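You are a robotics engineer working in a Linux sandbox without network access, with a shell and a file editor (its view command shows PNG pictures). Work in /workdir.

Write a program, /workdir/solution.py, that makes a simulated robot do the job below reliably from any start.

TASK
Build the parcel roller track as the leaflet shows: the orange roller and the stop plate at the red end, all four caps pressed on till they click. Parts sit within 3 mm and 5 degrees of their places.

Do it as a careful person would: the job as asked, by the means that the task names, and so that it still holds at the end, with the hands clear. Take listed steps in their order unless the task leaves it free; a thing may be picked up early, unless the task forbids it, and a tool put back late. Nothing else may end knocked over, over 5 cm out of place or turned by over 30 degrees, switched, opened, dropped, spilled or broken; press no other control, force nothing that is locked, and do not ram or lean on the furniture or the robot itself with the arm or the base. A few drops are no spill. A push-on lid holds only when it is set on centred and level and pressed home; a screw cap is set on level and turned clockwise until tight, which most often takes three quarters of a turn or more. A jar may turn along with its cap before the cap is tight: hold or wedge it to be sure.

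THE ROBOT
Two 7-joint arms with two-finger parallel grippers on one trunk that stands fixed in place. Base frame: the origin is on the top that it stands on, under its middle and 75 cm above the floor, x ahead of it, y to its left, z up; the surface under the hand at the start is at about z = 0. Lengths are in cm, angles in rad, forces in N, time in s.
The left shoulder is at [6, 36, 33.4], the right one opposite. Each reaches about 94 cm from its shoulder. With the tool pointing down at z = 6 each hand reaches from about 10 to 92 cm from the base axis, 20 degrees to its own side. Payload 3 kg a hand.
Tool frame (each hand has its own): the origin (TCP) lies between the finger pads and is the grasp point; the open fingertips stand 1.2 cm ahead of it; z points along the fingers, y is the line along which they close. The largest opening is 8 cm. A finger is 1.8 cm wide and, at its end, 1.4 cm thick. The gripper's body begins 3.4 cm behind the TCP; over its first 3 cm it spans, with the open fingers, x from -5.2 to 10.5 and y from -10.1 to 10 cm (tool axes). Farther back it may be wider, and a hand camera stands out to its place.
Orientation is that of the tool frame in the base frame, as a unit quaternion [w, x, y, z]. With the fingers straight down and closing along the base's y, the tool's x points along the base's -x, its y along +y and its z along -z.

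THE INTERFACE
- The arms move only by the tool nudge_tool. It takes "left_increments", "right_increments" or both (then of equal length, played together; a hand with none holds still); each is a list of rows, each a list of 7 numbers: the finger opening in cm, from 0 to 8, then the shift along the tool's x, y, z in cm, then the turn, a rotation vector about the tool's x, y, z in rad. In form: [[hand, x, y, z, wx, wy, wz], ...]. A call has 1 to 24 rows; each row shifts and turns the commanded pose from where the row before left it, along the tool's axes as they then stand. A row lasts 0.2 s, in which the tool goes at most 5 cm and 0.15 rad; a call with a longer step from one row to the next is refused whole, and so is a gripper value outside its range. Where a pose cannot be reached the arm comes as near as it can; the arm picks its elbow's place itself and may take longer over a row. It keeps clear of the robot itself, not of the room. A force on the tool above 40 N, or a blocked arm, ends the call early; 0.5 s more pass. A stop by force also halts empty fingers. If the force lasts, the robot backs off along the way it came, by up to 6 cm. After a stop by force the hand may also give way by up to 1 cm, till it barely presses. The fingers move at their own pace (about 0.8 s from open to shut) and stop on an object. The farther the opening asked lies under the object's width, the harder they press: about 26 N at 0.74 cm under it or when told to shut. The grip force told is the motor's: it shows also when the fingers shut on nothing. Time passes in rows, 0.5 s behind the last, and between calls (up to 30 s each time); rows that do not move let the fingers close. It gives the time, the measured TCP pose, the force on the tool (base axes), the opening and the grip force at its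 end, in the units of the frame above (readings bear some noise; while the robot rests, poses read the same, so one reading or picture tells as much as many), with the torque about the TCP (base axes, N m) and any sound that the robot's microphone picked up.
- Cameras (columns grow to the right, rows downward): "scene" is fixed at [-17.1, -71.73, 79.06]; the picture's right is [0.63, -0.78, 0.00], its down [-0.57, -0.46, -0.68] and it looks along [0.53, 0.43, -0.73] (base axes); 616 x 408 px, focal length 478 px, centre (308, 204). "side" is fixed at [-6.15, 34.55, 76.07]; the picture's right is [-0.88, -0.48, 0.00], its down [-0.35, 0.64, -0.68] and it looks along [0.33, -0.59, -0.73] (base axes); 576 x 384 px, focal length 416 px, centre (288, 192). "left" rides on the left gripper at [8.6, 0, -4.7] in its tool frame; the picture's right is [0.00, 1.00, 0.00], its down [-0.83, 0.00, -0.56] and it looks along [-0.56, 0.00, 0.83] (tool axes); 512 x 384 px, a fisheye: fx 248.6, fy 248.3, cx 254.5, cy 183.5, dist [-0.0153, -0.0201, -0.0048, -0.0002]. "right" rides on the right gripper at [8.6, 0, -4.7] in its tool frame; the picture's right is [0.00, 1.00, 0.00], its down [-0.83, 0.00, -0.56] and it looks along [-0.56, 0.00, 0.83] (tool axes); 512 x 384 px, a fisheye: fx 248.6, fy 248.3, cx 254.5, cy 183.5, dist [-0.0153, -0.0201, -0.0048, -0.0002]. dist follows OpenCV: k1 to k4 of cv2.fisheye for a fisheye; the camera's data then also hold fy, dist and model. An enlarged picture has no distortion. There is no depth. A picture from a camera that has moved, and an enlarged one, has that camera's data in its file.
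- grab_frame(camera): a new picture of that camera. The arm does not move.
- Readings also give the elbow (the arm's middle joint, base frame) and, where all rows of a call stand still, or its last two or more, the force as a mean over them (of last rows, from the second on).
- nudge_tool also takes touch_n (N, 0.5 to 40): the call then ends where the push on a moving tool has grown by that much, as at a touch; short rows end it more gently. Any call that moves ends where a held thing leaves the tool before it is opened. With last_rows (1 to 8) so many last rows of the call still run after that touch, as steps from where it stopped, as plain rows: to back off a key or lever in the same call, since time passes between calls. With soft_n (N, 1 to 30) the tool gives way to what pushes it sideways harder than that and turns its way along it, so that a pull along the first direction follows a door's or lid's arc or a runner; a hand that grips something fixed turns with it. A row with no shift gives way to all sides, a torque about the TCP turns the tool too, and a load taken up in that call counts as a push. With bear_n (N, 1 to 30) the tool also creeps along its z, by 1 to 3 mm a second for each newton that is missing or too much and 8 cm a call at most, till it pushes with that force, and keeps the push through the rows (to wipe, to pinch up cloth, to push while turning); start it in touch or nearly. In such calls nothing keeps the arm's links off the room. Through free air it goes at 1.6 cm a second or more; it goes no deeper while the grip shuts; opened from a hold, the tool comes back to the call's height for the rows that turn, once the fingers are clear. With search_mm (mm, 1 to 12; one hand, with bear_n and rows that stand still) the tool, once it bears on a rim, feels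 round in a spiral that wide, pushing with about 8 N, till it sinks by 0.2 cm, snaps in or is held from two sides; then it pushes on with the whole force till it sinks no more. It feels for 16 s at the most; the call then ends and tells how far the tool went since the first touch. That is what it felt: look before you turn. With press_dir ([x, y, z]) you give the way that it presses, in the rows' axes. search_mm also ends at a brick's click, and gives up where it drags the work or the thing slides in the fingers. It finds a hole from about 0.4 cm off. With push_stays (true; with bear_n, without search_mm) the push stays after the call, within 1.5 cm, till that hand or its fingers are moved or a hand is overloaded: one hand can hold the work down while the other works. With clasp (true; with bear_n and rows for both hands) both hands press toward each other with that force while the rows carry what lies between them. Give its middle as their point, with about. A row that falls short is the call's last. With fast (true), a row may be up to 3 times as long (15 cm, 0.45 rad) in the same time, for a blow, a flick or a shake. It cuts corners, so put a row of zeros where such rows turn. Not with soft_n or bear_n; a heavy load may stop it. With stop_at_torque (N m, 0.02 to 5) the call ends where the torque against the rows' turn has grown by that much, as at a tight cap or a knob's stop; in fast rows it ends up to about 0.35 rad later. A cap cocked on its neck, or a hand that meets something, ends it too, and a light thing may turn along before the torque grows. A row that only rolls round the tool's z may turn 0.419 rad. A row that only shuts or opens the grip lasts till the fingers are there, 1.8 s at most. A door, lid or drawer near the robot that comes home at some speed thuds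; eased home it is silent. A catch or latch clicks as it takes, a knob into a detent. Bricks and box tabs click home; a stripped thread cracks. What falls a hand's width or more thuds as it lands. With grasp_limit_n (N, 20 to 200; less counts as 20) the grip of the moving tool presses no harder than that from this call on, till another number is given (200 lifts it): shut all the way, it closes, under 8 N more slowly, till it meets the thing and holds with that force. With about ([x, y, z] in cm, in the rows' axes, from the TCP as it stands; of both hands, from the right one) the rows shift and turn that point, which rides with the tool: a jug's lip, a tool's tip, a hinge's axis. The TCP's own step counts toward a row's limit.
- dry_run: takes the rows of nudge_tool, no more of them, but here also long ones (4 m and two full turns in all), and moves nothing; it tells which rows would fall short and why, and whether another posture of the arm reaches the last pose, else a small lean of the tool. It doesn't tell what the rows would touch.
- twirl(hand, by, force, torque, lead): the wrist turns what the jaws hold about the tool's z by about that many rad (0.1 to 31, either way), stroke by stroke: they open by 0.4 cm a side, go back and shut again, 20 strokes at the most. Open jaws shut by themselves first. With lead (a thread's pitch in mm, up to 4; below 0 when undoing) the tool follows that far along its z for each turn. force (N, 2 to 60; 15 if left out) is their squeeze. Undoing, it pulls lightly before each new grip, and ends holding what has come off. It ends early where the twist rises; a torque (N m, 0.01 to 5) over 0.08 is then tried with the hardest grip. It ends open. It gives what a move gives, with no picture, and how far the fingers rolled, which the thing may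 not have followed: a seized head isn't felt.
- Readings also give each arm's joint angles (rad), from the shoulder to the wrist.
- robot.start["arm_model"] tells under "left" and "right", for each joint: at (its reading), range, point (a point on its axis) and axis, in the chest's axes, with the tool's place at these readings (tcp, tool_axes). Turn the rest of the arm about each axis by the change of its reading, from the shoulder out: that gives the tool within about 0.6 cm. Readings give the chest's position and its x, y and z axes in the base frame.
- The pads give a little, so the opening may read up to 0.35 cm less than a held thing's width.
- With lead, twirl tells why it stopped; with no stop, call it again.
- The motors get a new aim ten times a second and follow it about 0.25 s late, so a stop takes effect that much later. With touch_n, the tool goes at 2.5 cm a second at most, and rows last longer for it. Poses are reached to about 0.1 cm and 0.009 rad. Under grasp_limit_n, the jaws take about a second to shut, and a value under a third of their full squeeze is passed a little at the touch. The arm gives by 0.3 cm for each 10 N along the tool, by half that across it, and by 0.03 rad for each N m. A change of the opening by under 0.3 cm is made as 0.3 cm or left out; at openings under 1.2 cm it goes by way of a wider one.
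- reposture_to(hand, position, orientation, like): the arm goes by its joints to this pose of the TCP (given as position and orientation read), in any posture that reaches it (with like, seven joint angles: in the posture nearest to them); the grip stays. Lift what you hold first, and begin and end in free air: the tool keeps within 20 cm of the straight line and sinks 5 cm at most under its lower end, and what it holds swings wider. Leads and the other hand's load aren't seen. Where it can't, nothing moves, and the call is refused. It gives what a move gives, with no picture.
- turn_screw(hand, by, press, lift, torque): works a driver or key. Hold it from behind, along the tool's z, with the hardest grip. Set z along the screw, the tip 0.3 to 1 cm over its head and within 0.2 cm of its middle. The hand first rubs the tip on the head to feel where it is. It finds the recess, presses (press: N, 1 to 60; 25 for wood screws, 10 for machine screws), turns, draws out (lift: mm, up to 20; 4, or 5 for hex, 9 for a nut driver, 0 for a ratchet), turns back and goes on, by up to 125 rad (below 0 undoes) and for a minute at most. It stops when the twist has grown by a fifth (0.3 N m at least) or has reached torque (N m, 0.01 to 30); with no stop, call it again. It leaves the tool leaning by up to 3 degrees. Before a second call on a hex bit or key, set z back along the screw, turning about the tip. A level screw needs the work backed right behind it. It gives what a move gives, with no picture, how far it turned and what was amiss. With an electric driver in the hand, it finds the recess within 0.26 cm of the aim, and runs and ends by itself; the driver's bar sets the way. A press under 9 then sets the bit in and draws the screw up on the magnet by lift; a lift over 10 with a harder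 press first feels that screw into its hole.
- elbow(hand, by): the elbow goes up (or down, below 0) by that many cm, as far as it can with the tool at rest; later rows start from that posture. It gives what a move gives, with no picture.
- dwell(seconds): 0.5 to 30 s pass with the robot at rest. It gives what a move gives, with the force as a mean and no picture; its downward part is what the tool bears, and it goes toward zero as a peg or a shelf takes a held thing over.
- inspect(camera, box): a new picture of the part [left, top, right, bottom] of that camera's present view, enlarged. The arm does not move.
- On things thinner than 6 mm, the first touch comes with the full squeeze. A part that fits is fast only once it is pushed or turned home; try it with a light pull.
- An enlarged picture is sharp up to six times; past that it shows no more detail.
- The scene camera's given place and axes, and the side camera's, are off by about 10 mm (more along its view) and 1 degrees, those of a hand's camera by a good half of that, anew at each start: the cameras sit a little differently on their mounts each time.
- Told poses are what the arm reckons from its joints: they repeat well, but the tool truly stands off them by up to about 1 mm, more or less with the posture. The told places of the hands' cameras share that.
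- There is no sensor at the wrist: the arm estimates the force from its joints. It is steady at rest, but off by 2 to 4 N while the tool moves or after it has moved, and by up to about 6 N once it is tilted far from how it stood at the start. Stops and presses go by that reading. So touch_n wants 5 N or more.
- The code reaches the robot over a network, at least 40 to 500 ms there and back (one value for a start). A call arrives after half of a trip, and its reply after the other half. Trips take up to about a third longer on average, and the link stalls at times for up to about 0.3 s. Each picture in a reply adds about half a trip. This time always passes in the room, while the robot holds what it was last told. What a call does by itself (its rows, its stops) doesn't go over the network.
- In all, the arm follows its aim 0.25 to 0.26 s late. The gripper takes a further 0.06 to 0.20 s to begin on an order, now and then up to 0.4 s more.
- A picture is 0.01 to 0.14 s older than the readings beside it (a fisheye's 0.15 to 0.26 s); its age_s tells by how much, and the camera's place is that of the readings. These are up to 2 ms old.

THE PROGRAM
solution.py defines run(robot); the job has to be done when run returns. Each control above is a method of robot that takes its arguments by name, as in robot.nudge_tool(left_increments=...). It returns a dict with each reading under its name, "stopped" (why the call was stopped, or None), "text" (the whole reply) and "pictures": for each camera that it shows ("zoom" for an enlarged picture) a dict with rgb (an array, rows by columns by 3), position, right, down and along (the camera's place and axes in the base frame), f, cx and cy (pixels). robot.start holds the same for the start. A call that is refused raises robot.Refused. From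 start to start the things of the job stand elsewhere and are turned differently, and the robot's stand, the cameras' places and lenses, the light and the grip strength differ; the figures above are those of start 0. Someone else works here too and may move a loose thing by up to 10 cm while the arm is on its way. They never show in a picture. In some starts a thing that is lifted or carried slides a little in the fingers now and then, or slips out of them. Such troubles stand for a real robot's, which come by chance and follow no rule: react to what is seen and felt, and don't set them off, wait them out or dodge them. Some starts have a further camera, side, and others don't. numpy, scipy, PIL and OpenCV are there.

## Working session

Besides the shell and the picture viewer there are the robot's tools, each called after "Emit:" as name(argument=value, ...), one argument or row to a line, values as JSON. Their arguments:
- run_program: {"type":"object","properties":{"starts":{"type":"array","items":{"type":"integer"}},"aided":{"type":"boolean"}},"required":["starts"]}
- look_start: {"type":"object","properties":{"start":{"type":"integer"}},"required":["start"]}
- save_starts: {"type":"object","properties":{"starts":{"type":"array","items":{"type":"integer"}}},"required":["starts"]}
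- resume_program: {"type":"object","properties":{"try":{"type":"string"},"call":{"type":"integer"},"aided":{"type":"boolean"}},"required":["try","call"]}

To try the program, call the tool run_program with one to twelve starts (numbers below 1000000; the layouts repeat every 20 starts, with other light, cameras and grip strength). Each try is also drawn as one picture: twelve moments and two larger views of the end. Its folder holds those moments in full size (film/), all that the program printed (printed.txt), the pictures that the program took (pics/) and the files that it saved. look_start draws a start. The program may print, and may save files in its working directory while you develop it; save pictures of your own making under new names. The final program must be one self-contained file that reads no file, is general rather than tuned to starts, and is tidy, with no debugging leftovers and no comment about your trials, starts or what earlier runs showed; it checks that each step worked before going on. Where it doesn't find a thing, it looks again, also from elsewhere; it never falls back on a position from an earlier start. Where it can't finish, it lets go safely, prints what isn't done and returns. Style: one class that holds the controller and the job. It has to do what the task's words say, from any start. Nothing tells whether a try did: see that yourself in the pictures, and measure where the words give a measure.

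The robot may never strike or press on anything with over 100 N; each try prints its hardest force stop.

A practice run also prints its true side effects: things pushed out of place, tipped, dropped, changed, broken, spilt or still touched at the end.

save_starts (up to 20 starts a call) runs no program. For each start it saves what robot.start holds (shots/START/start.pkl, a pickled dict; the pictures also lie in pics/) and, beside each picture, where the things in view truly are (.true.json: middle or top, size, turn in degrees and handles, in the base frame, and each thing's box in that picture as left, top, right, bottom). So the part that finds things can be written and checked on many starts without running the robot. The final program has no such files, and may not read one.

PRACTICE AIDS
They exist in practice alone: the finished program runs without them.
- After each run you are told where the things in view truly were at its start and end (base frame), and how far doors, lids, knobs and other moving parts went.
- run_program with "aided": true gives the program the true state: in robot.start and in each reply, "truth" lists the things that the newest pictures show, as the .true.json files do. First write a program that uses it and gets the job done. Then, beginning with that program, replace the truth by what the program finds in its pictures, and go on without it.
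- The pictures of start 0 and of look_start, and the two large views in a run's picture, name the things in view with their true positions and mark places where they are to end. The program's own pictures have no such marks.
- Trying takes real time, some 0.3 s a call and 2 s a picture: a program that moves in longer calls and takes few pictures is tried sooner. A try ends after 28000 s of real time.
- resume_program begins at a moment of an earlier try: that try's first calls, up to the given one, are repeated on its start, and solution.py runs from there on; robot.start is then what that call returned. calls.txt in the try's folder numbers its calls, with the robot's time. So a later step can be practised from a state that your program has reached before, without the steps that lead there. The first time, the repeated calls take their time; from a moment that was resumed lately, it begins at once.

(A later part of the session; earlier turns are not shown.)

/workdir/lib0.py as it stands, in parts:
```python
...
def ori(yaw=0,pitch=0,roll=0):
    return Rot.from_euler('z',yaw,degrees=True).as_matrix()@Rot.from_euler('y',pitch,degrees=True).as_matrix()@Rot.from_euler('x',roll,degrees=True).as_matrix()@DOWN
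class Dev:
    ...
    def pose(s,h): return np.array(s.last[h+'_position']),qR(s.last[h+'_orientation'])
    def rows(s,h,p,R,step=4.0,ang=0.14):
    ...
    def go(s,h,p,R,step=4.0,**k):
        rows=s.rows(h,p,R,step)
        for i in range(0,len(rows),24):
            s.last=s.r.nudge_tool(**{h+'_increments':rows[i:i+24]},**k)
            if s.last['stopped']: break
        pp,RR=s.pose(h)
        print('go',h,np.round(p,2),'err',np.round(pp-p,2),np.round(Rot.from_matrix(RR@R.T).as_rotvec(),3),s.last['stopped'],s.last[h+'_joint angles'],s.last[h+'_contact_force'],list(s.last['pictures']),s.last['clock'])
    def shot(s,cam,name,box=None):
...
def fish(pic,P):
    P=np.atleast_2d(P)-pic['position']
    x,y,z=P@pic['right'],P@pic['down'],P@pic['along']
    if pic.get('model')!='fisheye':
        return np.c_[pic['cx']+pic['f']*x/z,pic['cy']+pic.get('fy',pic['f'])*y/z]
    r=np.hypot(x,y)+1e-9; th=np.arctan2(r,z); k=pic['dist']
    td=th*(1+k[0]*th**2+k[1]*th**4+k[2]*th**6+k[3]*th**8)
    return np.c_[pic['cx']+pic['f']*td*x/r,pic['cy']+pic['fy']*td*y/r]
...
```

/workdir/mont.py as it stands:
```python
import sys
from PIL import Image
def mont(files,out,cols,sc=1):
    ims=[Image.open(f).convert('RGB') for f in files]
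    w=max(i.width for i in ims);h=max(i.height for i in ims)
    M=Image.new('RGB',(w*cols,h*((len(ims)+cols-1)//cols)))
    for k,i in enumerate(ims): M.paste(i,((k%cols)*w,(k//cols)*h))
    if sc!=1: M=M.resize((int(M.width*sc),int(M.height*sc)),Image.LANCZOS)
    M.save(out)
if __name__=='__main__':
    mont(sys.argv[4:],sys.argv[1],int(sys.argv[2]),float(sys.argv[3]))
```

```bash
cd /workdir && sed -e 's/hand would fall short://; s/no clear posture reaches the last pose from here/NOPOST/; s/every row is in reach/OK/; s/it does with the tool turned by/lean/' runs/005_start0/printed.txt | cut -c1-210
```

```text
go left [35 20 30] err [-0.01  0.02  0.  ] [-0.004 -0.004  0.   ] None [0.515, -0.663, -0.01, 2.775, -0.005, 1.025, 0.508] [-1.4, 0.8, 0.5] [] 1.8
go right [ 38 -36  22] err [ 0.03 -0.01  0.02] [-0.002  0.005  0.   ] None [-0.016, -0.314, 0.016, 2.676, 0.003, 1.134, -0.003] [0.5, 0.7, -0.6] [] 3.0
{'stopped': None, 'text': 'right  row 1 (row 1: joint 4 at its end (1 is at the shoulder); short by 9.7 cm and 0.14 rad; NOPOST; lean [-0.367, 0.367, 0.0] rad about the base axes)', 'right hand would fall short
R (23.6, -32, 3.5) 0 right  row 1, 2 (row 1: joint 4 at its end (1 is at the shoulder); short by 5.4 cm and 0.14 rad; NOPOST; lean [-0.367, 0.367, 0.0] rad abou
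R (23.6, -32, 3.5) 10 right  row 1, 2 (row 1: the arm would meet the robot's body; short by 1.1 cm and 0.017 rad; NOPOST; lean [-0.175, 0.192, 0.035] rad about t
R (23.6, -32, 3.5) 20 right  row 2 (row 2: the arm would meet the robot's body; short by 0.6 cm and 0.0 rad; NOPOST; lean [-0.175, 0.192, 0.07] rad about the bas
R (23.6, -32, 3.5) 30 OK
R (23.6, -32, 3.5) 40 OK
R (23.6, -24, 3.5) 0 right  row 1, 2 (row 1: joint 2, 4 at its end (1 is at the shoulder); short by 1.8 cm and 0.035 rad; another posture of the arm reaches the last pose)
R (23.6, -24, 3.5) 10 OK
R (23.6, -24, 3.5) 20 OK
R (23.6, -24, 3.5) 30 OK
R (23.6, -24, 3.5) 40 OK
R (23.6, -16, 3.5) 0 OK
R (23.6, -16, 3.5) 10 OK
R (23.6, -16, 3.5) 20 OK
R (23.6, -16, 3.5) 30 OK
R (23.6, -16, 3.5) 40 OK
R (22.4, -45.6, 2.5) 0 right  row 1, 2 (row 1: joint 4 at its end (1 is at the shoulder); short by 3.9 cm and 0.087 rad; another posture of the arm reaches the last pose)
R (22.4, -45.6, 2.5) 10 right  row 2 (row 2: joint 2, 4 at its end (1 is at the shoulder); short by 11.7 cm and 0.0 rad; another posture of the arm reaches the last pose)
R (22.4, -45.6, 2.5) 20 OK
R (22.4, -45.6, 2.5) 30 OK
R (22.4, -45.6, 2.5) 40 OK
R (22.4, -58.6, 2.5) 0 OK
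R (22.4, -58.6, 2.5) 10 OK
R (22.4, -58.6, 2.5) 20 OK
R (22.4, -58.6, 2.5) 30 OK
R (22.4, -58.6, 2.5) 40 OK
R (17.9, -37.5, 7.5) 0 right  row 1, 2 (row 1: joint 4 at its end (1 is at the shoulder); short by 10.1 cm and 0.192 rad; NOPOST)
R (17.9, -37.5, 7.5) 10 right  row 1, 2 (row 1: the arm would meet the robot's body; short by 6.6 cm and 0.07 rad; NOPOST; lean [0.367, 0.367, -0.07] rad about the
R (17.9, -37.5, 7.5) 20 right  row 1, 2 (row 1: the arm would meet the robot's body; short by 4.2 cm and 0.0 rad; NOPOST; lean [0.0, 0.524, 0.0] rad about the base
R (17.9, -37.5, 7.5) 30 right  row 2 (row 2: the arm would meet the robot's body; short by 7.8 cm and 0.0 rad; NOPOST; lean [0.0, 0.262, 0.0] rad about the base ax
R (17.9, -37.5, 7.5) 40 OK
R (29.3, -37.5, 7.5) 0 right  row 2 (row 2: the arm would meet the robot's body; short by 5.7 cm and 0.0 rad; another posture of the arm reaches the last pose)
R (29.3, -37.5, 7.5) 10 OK
R (29.3, -37.5, 7.5) 20 OK
R (29.3, -37.5, 7.5) 30 OK
R (29.3, -37.5, 7.5) 40 OK
R (23.6, -35, 6.5) 0 right  row 1, 2 (row 1: the arm would meet the robot's body; short by 3.8 cm and 0.105 rad; NOPOST; lean [0.0, 0.524, 0.0] rad about the ba
R (23.6, -35, 6.5) 10 right  row 1, 2 (row 1: the arm would meet the robot's body; short by 1.7 cm and 0.017 rad; NOPOST; lean [-0.175, 0.192, 0.035] rad about t
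R (23.6, -35, 6.5) 20 right  row 2 (row 2: the arm would meet the robot's body; short by 3.3 cm and 0.0 rad; NOPOST; lean [-0.175, 0.192, 0.07] rad about the bas
R (23.6, -35, 6.5) 30 OK
R (23.6, -35, 6.5) 40 OK
R (34.8, -38, 2) 0 OK
R (34.8, -38, 2) 10 OK
R (34.8, -38, 2) 20 OK
R (34.8, -38, 2) 30 OK
R (34.8, -38, 2) 40 OK
go right [ 38 -36  30] err [-0.1  -0.01  0.02] [ 0.004 -0.006  0.   ] None [-0.01, -0.712, 0.009, 2.806, 0.01, 1.04, -0.01] [-0.7, -0.2, -0.5] [] 9.5
go right [ 30 -70  30] err [-0.05 -0.06  0.03] [ 0.001 -0.007 -0.005] None [-0.546, -0.393, -0.4, 2.538, -0.175, 0.972, 0.058] [1.4, 1.0, -0.3] [] 11.9
go left [ 30 -10  18] err [-0.01 -0.03 -0.04] [ 0.001 -0.001 -0.003] None [0.915, 0.147, 0.176, 2.323, -0.045, 0.677, -0.449] [0.6, 1.5, 0.8] [] 14.9
L (17.9, -24, 3) -90 left  row 2, 3 (row 2: the arm would meet the other arm; short by 2.2 cm and 0.0 rad; another posture of the arm reaches the last pose)
L (17.9, -24, 3) -135 left  row 2, 3 (row 2: the arm would meet the other arm; short by 2.2 cm and 0.052 rad; another posture of the arm reaches the last pose)
L (17.9, -24, 3) -180 left  row 2, 3 (row 2: the arm would meet the other arm; short by 2.2 cm and 0.087 rad; NOPOST; lean [-0.262, 0.0, 0.0] rad about the base 
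L (17.9, -24, 3) 0 left  row 2, 3 (row 2: the arm would meet the other arm; short by 2.2 cm and 0.087 rad; another posture of the arm reaches the last pose)
L (29.3, -24, 3) -90 OK
L (29.3, -24, 3) -135 OK
L (29.3, -24, 3) -180 OK
L (29.3, -24, 3) 0 OK
L (17.9, -37.5, 7.5) -90 left  row 2, 3 (row 2: the arm would meet the other arm; short by 9.7 cm and 0.0 rad; NOPOST)
L (17.9, -37.5, 7.5) -135 left  row 2, 3 (row 2: the arm would meet the other arm; short by 9.8 cm and 0.122 rad; NOPOST)
L (17.9, -37.5, 7.5) -180 left  row 2, 3 (row 2: the arm would meet the other arm; short by 8.7 cm and 0.209 rad; NOPOST)
L (17.9, -37.5, 7.5) 0 left  row 2, 3 (row 2: the arm would meet the other arm; short by 9.7 cm and 0.262 rad; NOPOST)
L (29.3, -37.5, 7.5) -90 OK
L (29.3, -37.5, 7.5) -135 OK
L (29.3, -37.5, 7.5) -180 OK
L (29.3, -37.5, 7.5) 0 left  row 2 (row 2: the arm would meet the other arm; short by 1.0 cm and 0.035 rad; another posture of the arm reaches the last pose)
L (23.6, -35, 6.5) -90 left  row 2, 3 (row 2: the arm would meet the other arm; short by 4.4 cm and 0.0 rad; NOPOST)
L (23.6, -35, 6.5) -135 left  row 2, 3 (row 2: the arm would meet the other arm; short by 4.2 cm and 0.07 rad; NOPOST; lean [-0.262, 0.0, 0.0] rad about the base a
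L (23.6, -35, 6.5) -180 left  row 2, 3 (row 2: the arm would meet the other arm; short by 4.4 cm and 0.14 rad; NOPOST; lean [-0.262, 0.0, 0.0] rad about the base a
L (23.6, -35, 6.5) 0 left  row 2, 3 (row 2: the arm would meet the other arm; short by 5.5 cm and 0.175 rad; NOPOST; lean [-0.367, 0.367, 0.0] rad about the bas
L (23.6, -32, 3.5) -90 left  row 2, 3 (row 2: the arm would meet the other arm; short by 2.3 cm and 0.0 rad; NOPOST; lean [0.0, 0.524, 0.0] rad about the base axe
L (23.6, -32, 3.5) -135 left  row 2 (row 2: the arm would meet the other arm; short by 1.2 cm and 0.017 rad; another posture of the arm reaches the last pose)
L (23.6, -32, 3.5) -180 left  row 2 (row 2: the arm would meet the other arm; short by 1.0 cm and 0.035 rad; another posture of the arm reaches the last pose)
L (23.6, -32, 3.5) 0 left  row 2, 3 (row 2: the arm would meet the other arm; short by 1.9 cm and 0.07 rad; NOPOST; lean [-0.367, 0.367, 0.0] rad about the base
L (39.2, -33, 2) -90 OK
L (39.2, -33, 2) -135 OK
L (39.2, -33, 2) -180 OK
L (39.2, -33, 2) 0 OK
L (34.8, -41, 2) -90 left  row 2, 3 (row 2: the arm is stretched; short by 1.6 cm and 0.0 rad; NOPOST)
L (34.8, -41, 2) -135 left  row 2, 3 (row 2: the arm is stretched; short by 1.6 cm and 0.017 rad; NOPOST)
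L (34.8, -41, 2) -180 left  row 2, 3 (row 2: the arm is stretched; short by 1.5 cm and 0.035 rad; NOPOST)
L (34.8, -41, 2) 0 left  row 2, 3 (row 2: the arm is stretched; short by 1.5 cm and 0.035 rad; NOPOST)
L (22.4, -45.6, 2.5) -90 left  row 2, 3 (row 2: the arm would meet the other arm; short by 14.9 cm and 0.0 rad; NOPOST)
L (22.4, -45.6, 2.5) -135 left  row 2, 3 (row 2: the arm would meet the other arm; short by 14.9 cm and 0.157 rad; NOPOST)
L (22.4, -45.6, 2.5) -180 left  row 2, 3 (row 2: the arm would meet the other arm; short by 13.8 cm and 0.297 rad; NOPOST)
L (22.4, -45.6, 2.5) 0 left  row 2, 3 (row 2: the arm would meet the other arm; short by 14.9 cm and 0.314 rad; NOPOST)
L (37.2, -45.6, 2.5) -90 left  row 2, 3 (row 2: the arm is stretched; short by 6.8 cm and 0.0 rad; NOPOST)
L (37.2, -45.6, 2.5) -135 left  row 2, 3 (row 2: the arm is stretched; short by 6.8 cm and 0.07 rad; NOPOST)
L (37.2, -45.6, 2.5) -180 left  row 2, 3 (row 2: the arm is stretched; short by 6.8 cm and 0.157 rad; NOPOST)
L (37.2, -45.6, 2.5) 0 left  row 2, 3 (row 2: the arm is stretched; short by 6.8 cm and 0.157 rad; NOPOST)
shot scene (408, 616, 3) 478.0 None
shot side (384, 576, 3) 416.4 None
```

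```bash
cd /workdir/runs/005_start0 && python3 ../../mont.py ../../v/a.png 2 1.5 scene.png side.png
```

```text
(no output)
```

View /workdir/v/a.png

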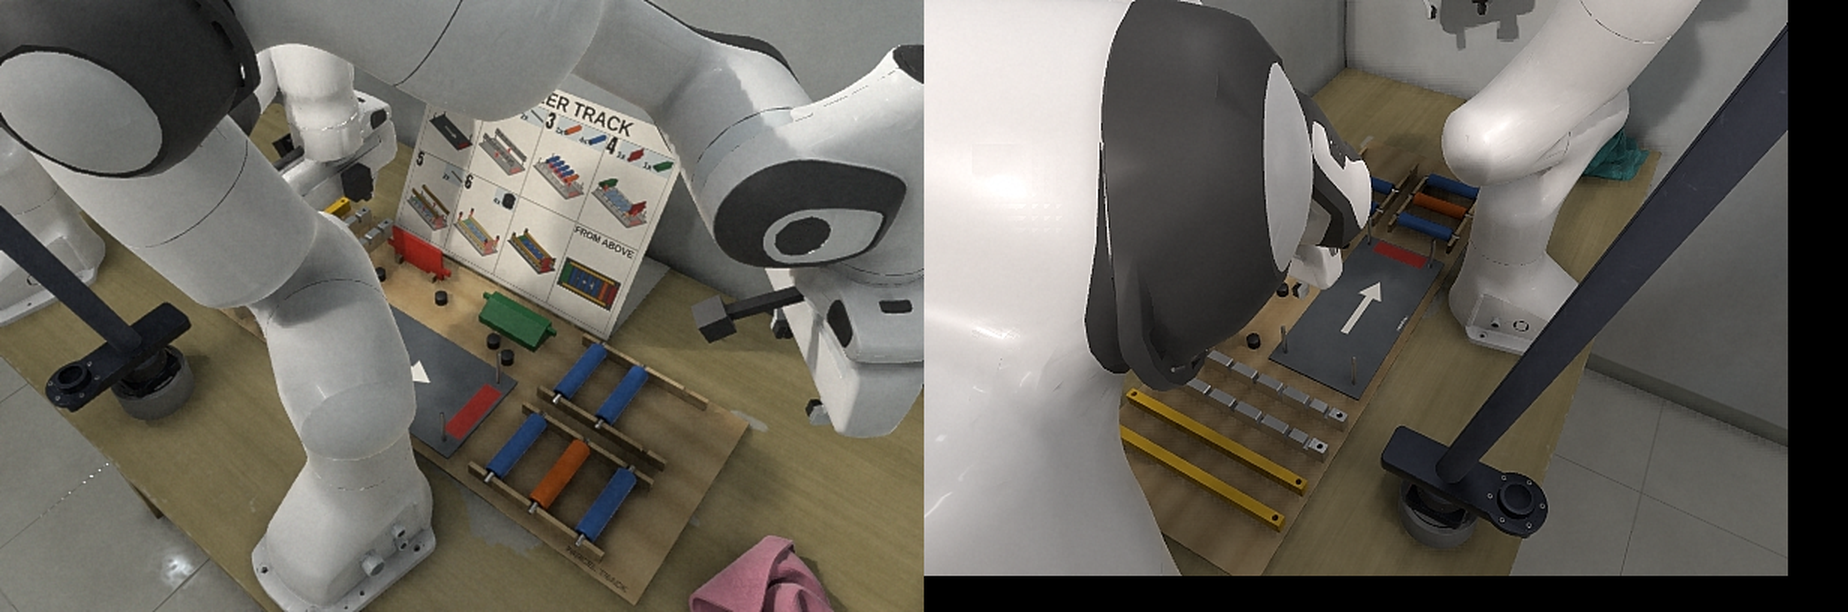

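```bash
cd /workdir && cat >> lib0.py <<'EOF'
CAM=np.array([8.65,0,-4.78]); AX=np.array([-0.5614,0,0.8276])
def look(d,h,target,dist,yaw,pitch,roll=0):
    R=ori(yaw,pitch,roll); p=np.array(target)-R@(CAM+dist*AX)
    d.go(h,p,R); d.last=d.r.dwell(seconds=0.5)
def campic(d,h):
    p,R=d.pose(h)
    return dict(position=p+R@CAM,right=R@[0,1,0],down=R@[-0.8276,0,-0.5614],along=R@AX,f=248.6,fy=248.3,cx=254.5,cy=183.5,dist=[-0.0153,-0.0201,-0.0048,-0.0002],model='fisheye',rgb=np.zeros((384,512,3)))
def zbox(d,h,P,name,m=8):
    uv=fish(campic(d,h),P); lo=uv.min(0)-m; hi=uv.max(0)+m
    box=[int(max(0,lo[0])),int(max(0,lo[1])),int(min(512,hi[0])),int(min(384,hi[1]))]
    try: return d.shot(h,name,box)
    except d.r.Refused as e: print('refused',name,box,e)
def corners(c,s): return np.array([[c[0]+i*s[0]/2,c[1]+j*s[1]/2,c[2]+k*s[2]/2] for i in(-1,1) for j in(-1,1) for k in(-1,1)])
def dry(d,h,wps):
    p0,R0=d.pose(h); rows=[]
    for p,R in wps:
        p=np.array(p,float)
        rows.append([d.op[h]]+list(map(float,R0.T@(p-p0)))+list(map(float,Rot.from_matrix(R0.T@R).as_rotvec())))
        p0,R0=p,R
    try:
        r=d.r.dry_run(**{h+'_increments':rows}); return r
    except d.r.Refused as e: return {'text':'refused '+str(e)}
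EOF
cat lib0.py > solution.py; cat >> solution.py <<'EOF'
def run(robot):
    d=Dev(robot)
    d.go('left',[35,25,30],ori(0))
    bed=corners([23.6,-24,3],[16,32,5]); B=np.array([23.6,-24,1])
    for i,(t,dist,yaw,pit) in enumerate([(B+[6,0,0],32,0,34),(B+[6,8,0],26,0,34),(B+[8,-6,0],26,0,34),(B+[6,0,0],30,40,34),(B+[8,0,0],30,-30,34),(B+[4,0,0],28,0,50),(B+[4,0,0],28,80,40)]):
        look(d,'right',t,dist,yaw,pit)
        d.shot('right','rf%d'%i); zbox(d,'right',bed,'rb%d'%i,3)
        zbox(d,'right',corners([29.3,-37.5,4],[3,3,8]),'rpa%d'%i)
        zbox(d,'right',corners([17.9,-10.5,4],[3,3,8]),'rpb%d'%i)
        zbox(d,'right',corners([39.2,-33,2.2],[4.2,12.8,3.1]),'rramp%d'%i)
        zbox(d,'right',corners([40.3,-13.5,3.9],[1,12.8,6.2]),'rstop%d'%i)
        zbox(d,'right',corners([37.2,-45.6,2.1],[12.8,2.5,2.5]),'rroll%d'%i)
    look(d,'right',[35,-24,1],30,0,34)
    d.shot('right','rfing8',[120,220,400,384])
    for o in (4,2,0):
        d.op['right']=o; d.last=robot.nudge_tool(right_increments=[[o,0,0,0,0,0,0]]*3); print(d.last['right_opening'])
        d.shot('right','rfing%d'%o,[170,220,340,384])
    d.op['right']=8
    d.go('right',[36,-36,30],ori(0,0))
    d.go('right',[30,-70,30],ori(-50,0))
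    for i,(t,dist,yaw,pit) in enumerate([(B+[4,0,0],32,-90,34),(B+[8,8,0],26,-90,25),(B+[6,0,0],26,-90,10),(B+[6,4,0],30,-50,30),(B+[6,20,0],30,-90,30),(B+[6,24,0],26,0,30)]):
        look(d,'left',t,dist,yaw,pit)
        d.shot('left','lf%d'%i); zbox(d,'left',bed,'lb%d'%i,3)
        zbox(d,'left',corners([39.2,-33,2.2],[4.2,12.8,3.1]),'lramp%d'%i)
        zbox(d,'left',corners([40.3,-13.5,3.9],[1,12.8,6.2]),'lstop%d'%i)
        zbox(d,'left',corners([29.8,-1.4,2],[28.6,7,2.8]),'lrail%d'%i)
        zbox(d,'left',corners([40,-1.4,2],[9,7,2.8]),'lrailend%d'%i)
    d.go('left',[35,5,22],ori(0,0))
    d.go('right',[36,-36,30],ori(0,0))
    d.go('right',[35,-25,22],ori(90,-45))
    for i,yaw in enumerate((0,-90,-180)):
        d.go('left',[35,5,22],ori(yaw,0)); d.last=robot.dwell(seconds=0.5)
        zbox(d,'right',corners([35,5,27],[22,12,16]),'hand%d'%i)
        zbox(d,'right',corners([35,5,23],[11,4,6]),'handf%d'%i)
EOF
```

```text
(no output)
```

Emit:
run_program(
  starts=[0],
)

```text
start 0: the program ran to its end; ended at 90 s after 138 calls; force stops 0; side effects: none; picture: runs/006_start0/film.png
truly, at the start (base frame, cm): slotted rail middle [29.8, -4.0, 2.0], turned 0.0 degrees; yellow guide bar middle [29.8, 6.4, 1.7], turned 0.0 degrees; slotted rail middle [29.8, 1.2, 2.0], turned 0.0 degrees; yellow guide bar middle [29.8, 11.6, 1.7], turned 0.0 degrees; blue roller middle [22.4, -45.6, 2.1], turned -90.0 degrees; blue roller middle [22.4, -58.6, 2.1], turned -90.0 degrees; blue roller middle [37.2, -45.6, 2.1], turned -90.0 degrees; blue roller middle [37.2, -52.1, 2.1], turned -90.0 degrees; orange brake roller middle [22.4, -52.1, 2.1], turned -90.0 degrees; red stop plate middle [40.3, -13.5, 3.9], turned 0.0 degrees; green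 ramp middle [39.2, -33.0, 2.2], turned 0.0 degrees; push cap middle [34.8, -10.0, 1.5], turned -90.0 degrees; push cap middle [36.8, -21.0, 1.5], turned 55.0 degrees; push cap middle [34.8, -32.5, 1.5], turned -90.0 degrees; push cap middle [33.6, -35.8, 1.5], turned 94.0 degrees; track leaflet middle [55.2, -24.0, 13.3], turned -90.0 degrees
truly, at the end (base frame, cm): slotted rail middle [29.8, -4.0, 2.0], turned 0.0 degrees; yellow guide bar middle [29.8, 6.4, 1.7], turned 0.0 degrees; slotted rail middle [29.8, 1.2, 2.0], turned 0.0 degrees; yellow guide bar middle [29.8, 11.6, 1.7], turned 0.0 degrees; blue roller middle [22.4, -45.6, 2.1], turned -90.0 degrees; blue roller middle [22.4, -58.6, 2.1], turned -90.0 degrees; blue roller middle [37.2, -45.6, 2.1], turned -90.0 degrees; blue roller middle [37.2, -52.1, 2.1], turned -90.0 degrees; orange brake roller middle [22.4, -52.1, 2.1], turned -90.0 degrees; red stop plate middle [40.3, -13.5, 3.9], turned 0.0 degrees; green ramp middle [39.2, -33.0, 2.2], turned 0.0 degrees; push cap middle [34.8, -10.0, 1.5], turned -90.0 degrees; push cap middle [36.8, -21.0, 1.5], turned 55.0 degrees; push cap middle [34.8, -32.5, 1.5], turned -90.0 degrees; push cap middle [33.6, -35.8, 1.5], turned 94.0 degrees; track board middle [29.8, -24.0, 1.3], turned -90.0 degrees
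 1.084, -0.204] [0.6, 1.4, -0.1] [] 56.4
shot lf2 (384, 512, 3) 248.6 None
shot lb2 (512, 512, 3) 275.9 None
shot lramp2 (512, 512, 3) 921.7 None
shot lstop2 (512, 512, 3) 480.7 None
shot lrail2 (512, 512, 3) 247.2 None
shot lrailend2 (512, 512, 3) 593.8 None
go left [ 31.48 -22.24  22.46] err [-0.01  0.01  0.05] [0.    0.001 0.003] None [0.916, 0.749, 0.3, 1.229, -0.044, 1.693, 0.325] [-1.0, 2.5, 1.5] [] 60.4
shot lf3 (384, 512, 3) 248.6 None
shot lb3 (512, 512, 3) 272.6 None
shot lramp3 (512, 512, 3) 895.9 None
shot lstop3 (512, 512, 3) 892.4 None
shot lrail3 (512, 512, 3) 229.2 None
shot lrailend3 (512, 512, 3) 760.0 None
go left [29.6  -6.93 22.46] err [ 0.01  0.03 -0.05] [-0.003  0.    -0.001] None [0.792, 0.251, 0.375, 2.011, -0.288, 1.396, -0.271] [1.1, 1.6, 0.6] [] 64.2
shot lf4 (384, 512, 3) 248.6 None
shot lb4 (512, 512, 3) 429.7 None
shot lramp4 (512, 512, 3) 936.6 None
shot lstop4 (512, 512, 3) 769.4 None
shot lrail4 (512, 512, 3) 445.4 None
shot lrailend4 (512, 512, 3) 1166.7 None
go left [32.82  0.   18.47] err [-0.05  0.06  0.08] [ 0.006 -0.004  0.   ] None [0.6, 0.133, 0.201, 2.292, 0.374, 1.127, 0.576] [-0.6, 2.1, 0.7] [] 69.5
shot lf5 (384, 512, 3) 248.6 None
shot lb5 (512, 512, 3) 217.1 None
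shot lramp5 (512, 512, 3) 260.4 None
shot lstop5 (512, 512, 3) 561.7 None
shot lrail5 (512, 512, 3) 388.1 None
shot lrailend5 (512, 512, 3) 1063.5 None
go left [35  5 22] err [-0.04 -0.1   0.01] [-0.008  0.002  0.006] None [0.593, -0.199, 0.232, 2.613, 0.08, 0.719, 0.766] [-0.2, 2.5, 0.4] [] 73.1
go right [ 36 -36  30] err [ 0.1   0.03 -0.1 ] [-0.002 -0.002 -0.002] None [-0.017, -0.782, 0.019, 2.85, 0.014, 1.073, -0.009] [0.3, -1.3, -0.5] [] 75.6
go right [ 35 -25  22] err [ 0.07 -0.08  0.11] [-0.002  0.     0.   ] None [0.054, -0.527, -0.042, 2.971, 0.988, 0.972, -2.253] [0.7, -2.1, -0.3] [] 78.9
go left [35  5 22] err [-0.02  0.08 -0.02] [-0.002 -0.004 -0.004] None [0.59, -0.201, 0.234, 2.615, 0.068, 0.721, 0.764] [0.2, 1.9, 0.9] [] 79.8
shot hand0 (512, 512, 3) 587.4 None
shot handf0 (512, 512, 3) 1334.8 None
go left [35  5 22] err [ 0.02  0.02 -0.05] [ 0.001  0.001 -0.   ] None [0.735, -0.192, 0.086, 2.609, 0.024, 0.726, -0.77] [-0.2, 3.0, -0.4] [] 84.3
shot hand1 (512, 512, 3) 587.4 None
shot handf1 (512, 512, 3) 1334.8 None
go left [35  5 22] err [ 0.04  0.02 -0.03] [ 0.008  0.002 -0.004] None [0.874, -0.188, -0.058, 2.604, -0.023, 0.733, -2.309] [-1.2, 1.8, 0.7] [] 88.8
shot hand2 (512, 512, 3) 587.4 None
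shot handf2 (512, 512, 3) 1334.8 None
```

```bash
cd /workdir/runs/006_start0; grep -E "^go|refus" printed.txt | cut -c1-170 | head -20; python3 ../../mont.py ../../v/a.png 4 1 hand[0-2].png rfing8.png handf[0-2].png rfing0.png; python3 ../../mont.py ../../v/b.png 4 0.9 rb[0-6].png lb[0-4].png
```

```text
go left [35 25 30] err [-0.05 -0.07 -0.07] [-0.004 -0.002  0.   ] None [0.457, -0.749, -0.094, 2.827, -0.07, 1.059, 0.422] [1.1, 1.4, -0.3] [] 2.2
go right [ 34.01 -24.    24.2 ] err [-0.04  0.04 -0.03] [-0.001 -0.001  0.004] None [0.129, -0.257, 0.171, 2.566, 0.201, 1.408, 0.187] [0.8, -1.4, -0.9] [] 4.0
go right [ 34.03 -16.    18.2 ] err [-0.03  0.03 -0.01] [-0.005  0.001 -0.003] None [0.215, -0.042, 0.274, 2.522, 0.293, 1.216, 0.309] [1.2, -0.3, 0.0] [] 7.6
go right [ 36.03 -30.    18.2 ] err [ 0.06  0.   -0.02] [ 0.003 -0.001  0.003] None [0.047, -0.106, 0.101, 2.592, 0.098, 1.246, 0.082] [-0.4, 0.4, 0.4] [] 11.6
go right [ 32.99 -21.16  22.2 ] err [-0.02  0.03  0.03] [0.002 0.006 0.001] None [0.258, -0.195, 0.291, 2.555, -0.035, 1.363, -0.154] [0.3, -0.8, -0.3] [] 15.7
go right [ 35.43 -26.21  22.2 ] err [ 0.04 -0.07 -0.02] [ 0.002 -0.001 -0.002] None [0.03, -0.264, 0.093, 2.646, 0.38, 1.276, 0.428] [-0.8, -0.4, 1.4] [] 20.5
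go right [ 37.15 -24.    18.24] err [0.03 0.09 0.01] [0.003 0.003 0.001] None [0.101, 0.148, 0.152, 2.335, 0.18, 1.517, 0.168] [0.5, -0.1, 0.3] [] 24.5
go right [ 28.71 -17.69  19.63] err [ 0.01 -0.03 -0.05] [-0.003  0.003  0.   ] None [0.424, -0.18, 0.459, 2.641, -0.271, 1.292, -0.384] [-0.9, -0.7, -0.3] [] 29.8
go right [ 39.42 -24.    22.2 ] err [ 0.02  0.   -0.  ] [-0.003 -0.003 -0.003] None [0.105, -0.066, 0.161, 2.421, 0.159, 1.365, 0.188] [-0.7, 0.4, -1.3] [] 34.8
go right [ 36 -36  30] err [-0.04 -0.04  0.  ] [0.006 0.    0.   ] None [-0.012, -0.787, 0.009, 2.85, 0.012, 1.079, -0.012] [-0.4, 0.2, -1.1] [] 42.7
go right [ 30 -70  30] err [-0.02  0.03  0.15] [-0.001  0.003  0.002] None [-0.548, -0.393, -0.393, 2.534, -0.182, 0.981, 0.061] [-0.8, -0.8, -1.1] [] 45.3
go left [ 27.6  -28.41  24.2 ] err [0.09 0.77 0.04] [-0.009 -0.007  0.019] None [1.211, 1.107, 0.271, 0.541, -0.375, 2.082, -0.232] [0.6, 1.3, -0.3] [] 49.0
go left [ 31.6  -17.68  18.68] err [-0.03  0.03  0.01] [-0.003  0.003  0.001] None [0.89, 0.562, 0.344, 1.642, -0.326, 1.396, -0.22] [1.2, 0.8, -0.7] [] 53.1
go left [ 29.6  -21.05  18.52] err [ 0.02 -0.01 -0.04] [ 0.004 -0.     0.001] None [0.85, 0.494, 0.389, 1.782, -0.276, 1.084, -0.204] [0.6, 1.4, -0.1] [] 56.4
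go left [ 31.48 -22.24  22.46] err [-0.01  0.01  0.05] [0.    0.001 0.003] None [0.916, 0.749, 0.3, 1.229, -0.044, 1.693, 0.325] [-1.0, 2.5, 1.5] [] 60.4
go left [29.6  -6.93 22.46] err [ 0.01  0.03 -0.05] [-0.003  0.    -0.001] None [0.792, 0.251, 0.375, 2.011, -0.288, 1.396, -0.271] [1.1, 1.6, 0.6] [] 64.2
go left [32.82  0.   18.47] err [-0.05  0.06  0.08] [ 0.006 -0.004  0.   ] None [0.6, 0.133, 0.201, 2.292, 0.374, 1.127, 0.576] [-0.6, 2.1, 0.7] [] 69.5
go left [35  5 22] err [-0.04 -0.1   0.01] [-0.008  0.002  0.006] None [0.593, -0.199, 0.232, 2.613, 0.08, 0.719, 0.766] [-0.2, 2.5, 0.4] [] 73.1
go right [ 36 -36  30] err [ 0.1   0.03 -0.1 ] [-0.002 -0.002 -0.002] None [-0.017, -0.782, 0.019, 2.85, 0.014, 1.073, -0.009] [0.3, -1.3, -0.5] [] 75.6
go right [ 35 -25  22] err [ 0.07 -0.08  0.11] [-0.002  0.     0.   ] None [0.054, -0.527, -0.042, 2.971, 0.988, 0.972, -2.253] [0.7, -2.1, -0.3] [] 78.9
```

View /workdir/v/a.png

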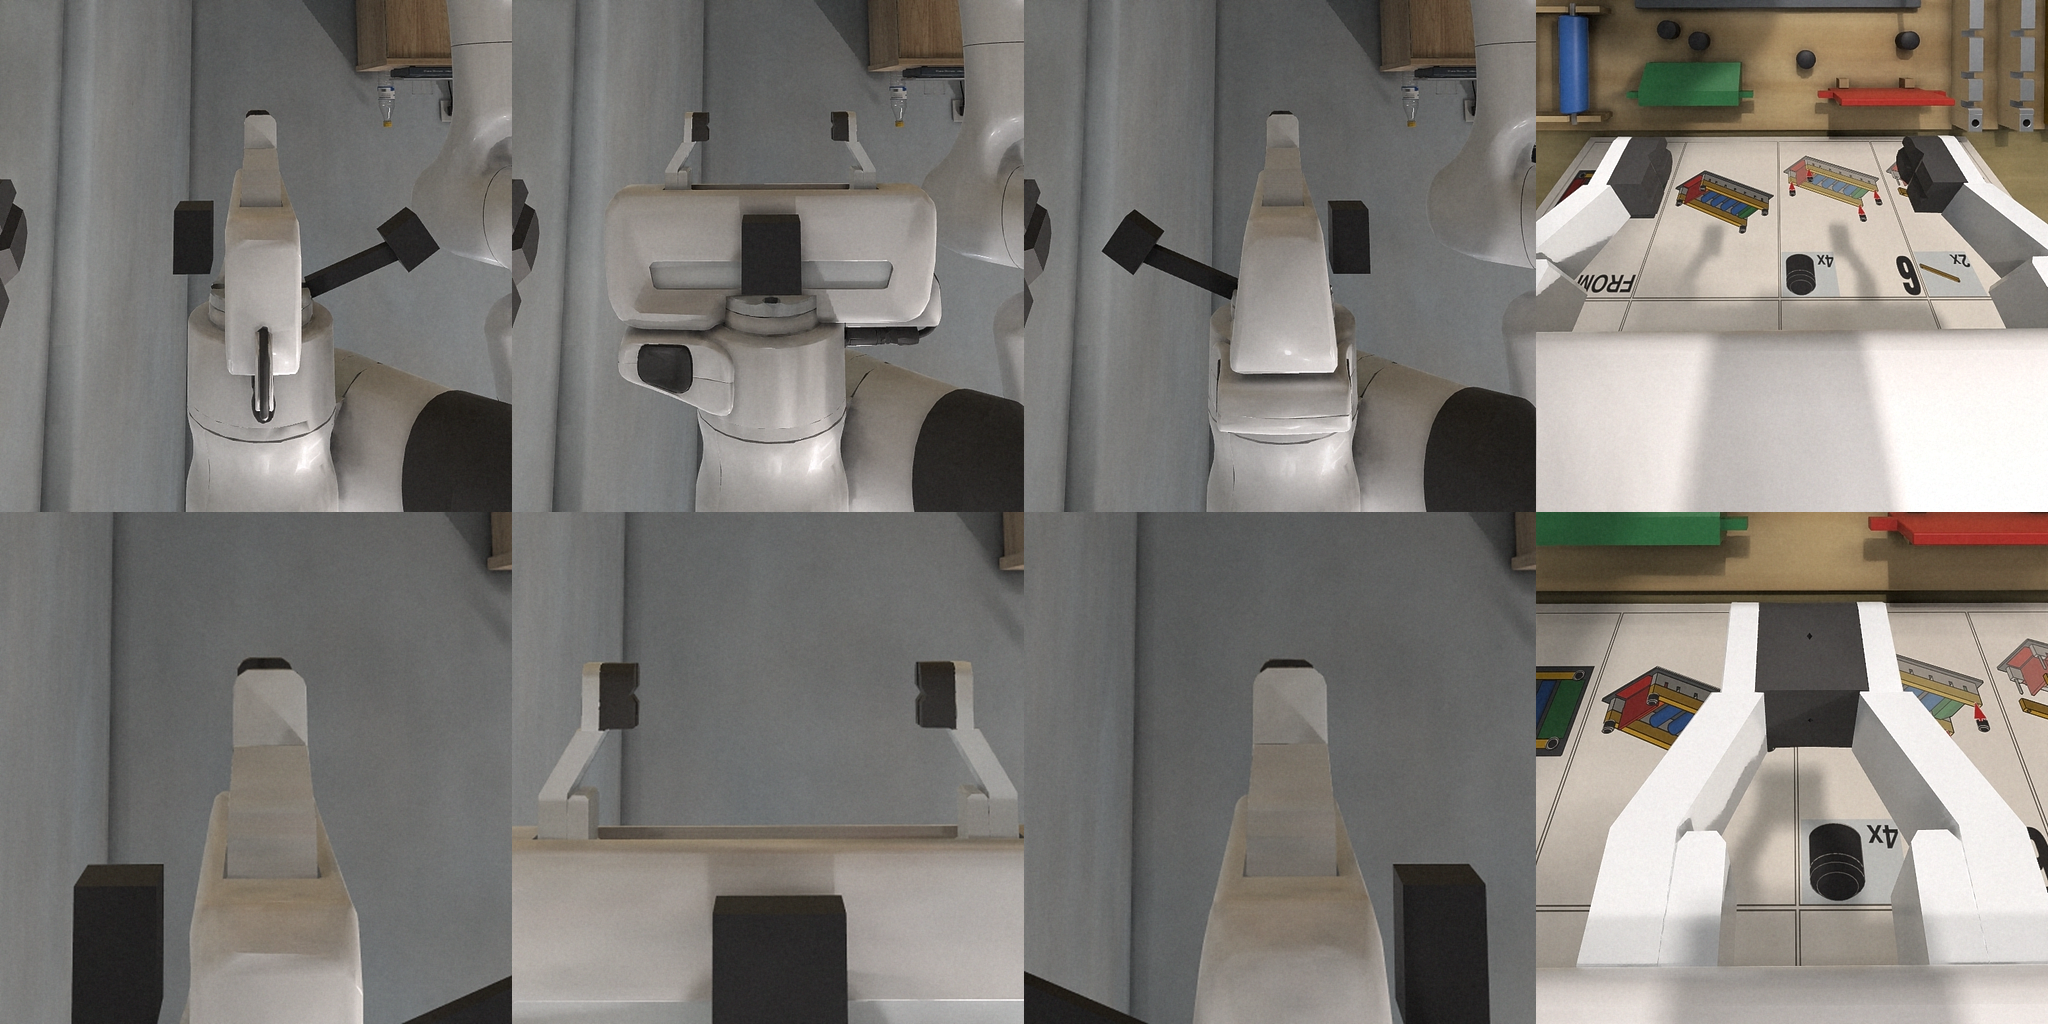

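View /workdir/v/b.png

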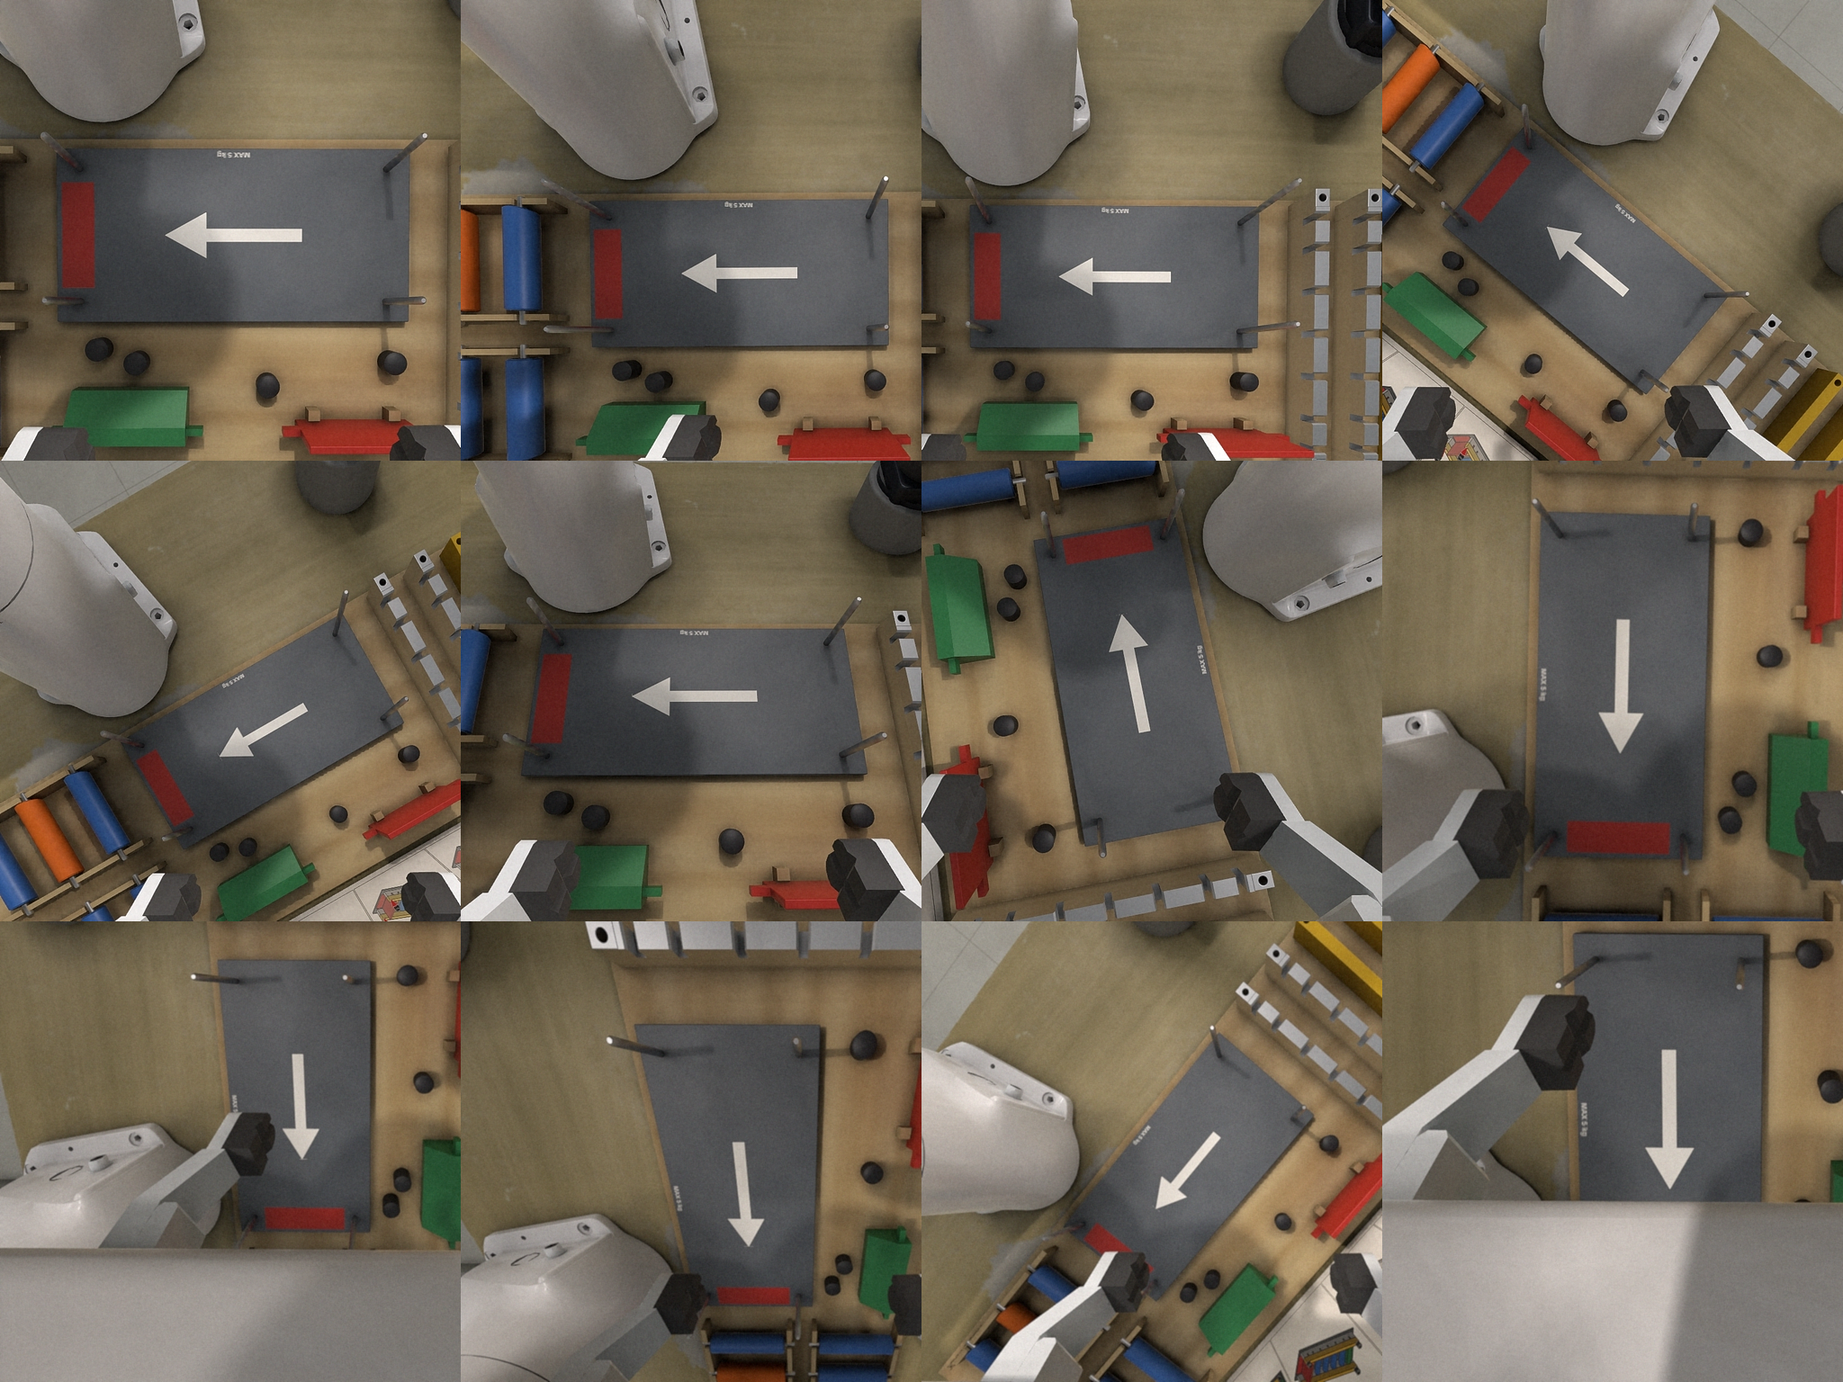

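```bash
cd /workdir && cat > off.py <<'EOF'
import numpy as np, cv2, pickle
from scipy.spatial.transform import Rotation as Rot
from scipy.optimize import least_squares
from scipy import ndimage as ndi
def load(run,n): return pickle.load(open(f'/workdir/runs/{run}/{n}.pkl','rb'))
def camRp(pic,cal=None):
    R=np.array([pic['right'],pic['down'],pic['along']]).T; p=np.array(pic['position'])
    if cal is not None:
        p=p+R@cal[3:6]; R=R@Rot.from_rotvec(cal[:3]).as_matrix()
    return R,p
def proj(pic,P,cal=None):
    R,p=camRp(pic,cal); Q=(np.atleast_2d(P)-p)@R
    return np.c_[pic['cx']+pic['f']*Q[:,0]/Q[:,2],pic['cy']+pic['f']*Q[:,1]/Q[:,2]]
def rays(pic,uv,cal=None):
    R,p=camRp(pic,cal); uv=np.atleast_2d(uv)
    return p,np.c_[(uv[:,0]-pic['cx'])/pic['f'],(uv[:,1]-pic['cy'])/pic['f'],np.ones(len(uv))]@R.T
def onz(pic,uv,z,cal=None):
    p,d=rays(pic,uv,cal); return p+d*((z-p[2])/d[:,2])[:,None]
def edge_obs(pic,segs,cal,w,step=6):
    """segs: (n,2,3). returns list (seg index, t, uv found, normal, strength)"""
    img=cv2.GaussianBlur(pic['rgb'].astype(np.float32),(0,0),0.8); out=[]
    for k,(A,B) in enumerate(segs):
        a,b=proj(pic,[A,B],cal); L=np.linalg.norm(b-a)
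        if L<6: continue
        n=int(min(30,max(2,L/step))); t=np.linspace(0,1,n+2)[1:-1]
        uv=proj(pic,A+t[:,None]*(B-A),cal); tg=(b-a)/L; nr=np.array([-tg[1],tg[0]])
        s=np.arange(-w-1,w+1.01,0.25)
        pr=0
        for o in (-1.5,0,1.5):
            X=uv[:,None,:]+s[None,:,None]*nr+o*tg
            pr=pr+cv2.remap(img,X[...,0].astype(np.float32),X[...,1].astype(np.float32),cv2.INTER_LINEAR)/3
        g=np.linalg.norm(pr[:,8:]-pr[:,:-8],axis=2); ss=s[4:-4]
        for i in range(n):
            if not(5<uv[i,0]<507 and 5<uv[i,1]<507): continue
            j=np.argmax(g[i])
            if j==0 or j==len(ss)-1 or g[i,j]<6: continue
            lo,hi=max(0,j-5),min(len(ss),j+6); ww=np.maximum(g[i,lo:hi]-0.6*g[i,j],0)
            out.append((k,t[i],*(uv[i]+nr*(ww@ss[lo:hi]/ww.sum())),*nr,g[i,j]))
    return np.array(out).reshape(-1,7)
def draw(pic,segs,cal,sc=2,col=(255,0,255)):
    im=cv2.resize(pic['rgb'],None,fx=sc,fy=sc,interpolation=cv2.INTER_CUBIC)
    im=np.clip((im/255.)**0.7*255,0,255).astype(np.uint8)
    for A,B in segs:
        a,b=(proj(pic,[A,B],cal)+0.5)*sc-0.5
        cv2.line(im,tuple((a*16).astype(int)),tuple((b*16).astype(int)),col,1,cv2.LINE_AA,4)
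    return im[:,:,::-1]
EOF
python3 -c "
from off import *
np.set_printoptions(precision=3,suppress=True)
for n in ['rf0','rf1','rf2','rf3','rf4','rf5','rf6','lf0','lf1','lf2','lf3','lf4','lf5']:
    pic=load('006_start0',n); h='right' if n[0]=='r' else 'left'
    p,R=pic[h+'_pose']; Rc,pc=camRp(pic)
    print(n,R.T@(pc-p),R.T@Rc[:,2],R.T@Rc[:,0])
pic=load('006_start0','rb0')
pts=np.array([[165,235],[206,212],[206,229],[302,229],[302,242],[206,242],[206,258],[61,182],[94,182],[94,288],[62,288],[55,148],[409,149],[408,321],[57,321]])/0.9
print(onz(pic,pts,1.2))
"
```

```text
rf0 [ 8.579 -0.073 -4.736] [-0.562  0.     0.827] [-0.001  1.    -0.001]
rf1 [ 8.551 -0.135 -4.765] [-0.561  0.002  0.828] [ 0.002  1.    -0.001]
rf2 [ 8.583 -0.113 -4.756] [-0.561  0.001  0.828] [ 0.001  1.    -0.   ]
rf3 [ 8.653 -0.091 -4.697] [-0.563  0.     0.827] [0.002 1.    0.001]
rf4 [ 8.533 -0.081 -4.778] [-0.562  0.     0.827] [0.001 1.    0.001]
rf5 [ 8.595 -0.088 -4.762] [-0.564  0.     0.826] [ 0.  1. -0.]
rf6 [ 8.655 -0.01  -4.688] [-0.562  0.001  0.827] [ 0.001  1.    -0.   ]
lf0 [ 8.609 -0.064 -4.762] [-0.563 -0.002  0.827] [0.001 1.    0.003]
lf1 [ 8.598 -0.078 -4.77 ] [-0.561 -0.001  0.828] [0.    1.    0.001]
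lf2 [ 8.572 -0.064 -4.756] [-0.562  0.001  0.827] [ 0.001  1.    -0.   ]
lf3 [ 8.634 -0.064 -4.707] [-0.562 -0.001  0.827] [-0.     1.     0.001]
lf4 [ 8.607 -0.07  -4.75 ] [-0.562  0.     0.827] [0. 1. 0.]
lf5 [ 8.643 -0.044 -4.731] [-0.562  0.001  0.827] [ 0.     1.    -0.001]
[[ 22.905 -30.054   1.2  ]
 [ 20.83  -26.374   1.2  ]
 [ 22.356 -26.37    1.2  ]
 [ 22.331 -17.738   1.2  ]
 [ 23.499 -17.734   1.2  ]
 [ 23.523 -26.368   1.2  ]
 [ 24.96  -26.365   1.2  ]
 [ 18.18  -39.395   1.2  ]
 [ 18.171 -36.434   1.2  ]
 [ 27.685 -36.433   1.2  ]
 [ 27.692 -39.31    1.2  ]
 [ 15.139 -39.931   1.2  ]
 [ 15.127  -8.152   1.2  ]
 [ 30.582  -8.152   1.2  ]
 [ 30.662 -39.761   1.2  ]]
```

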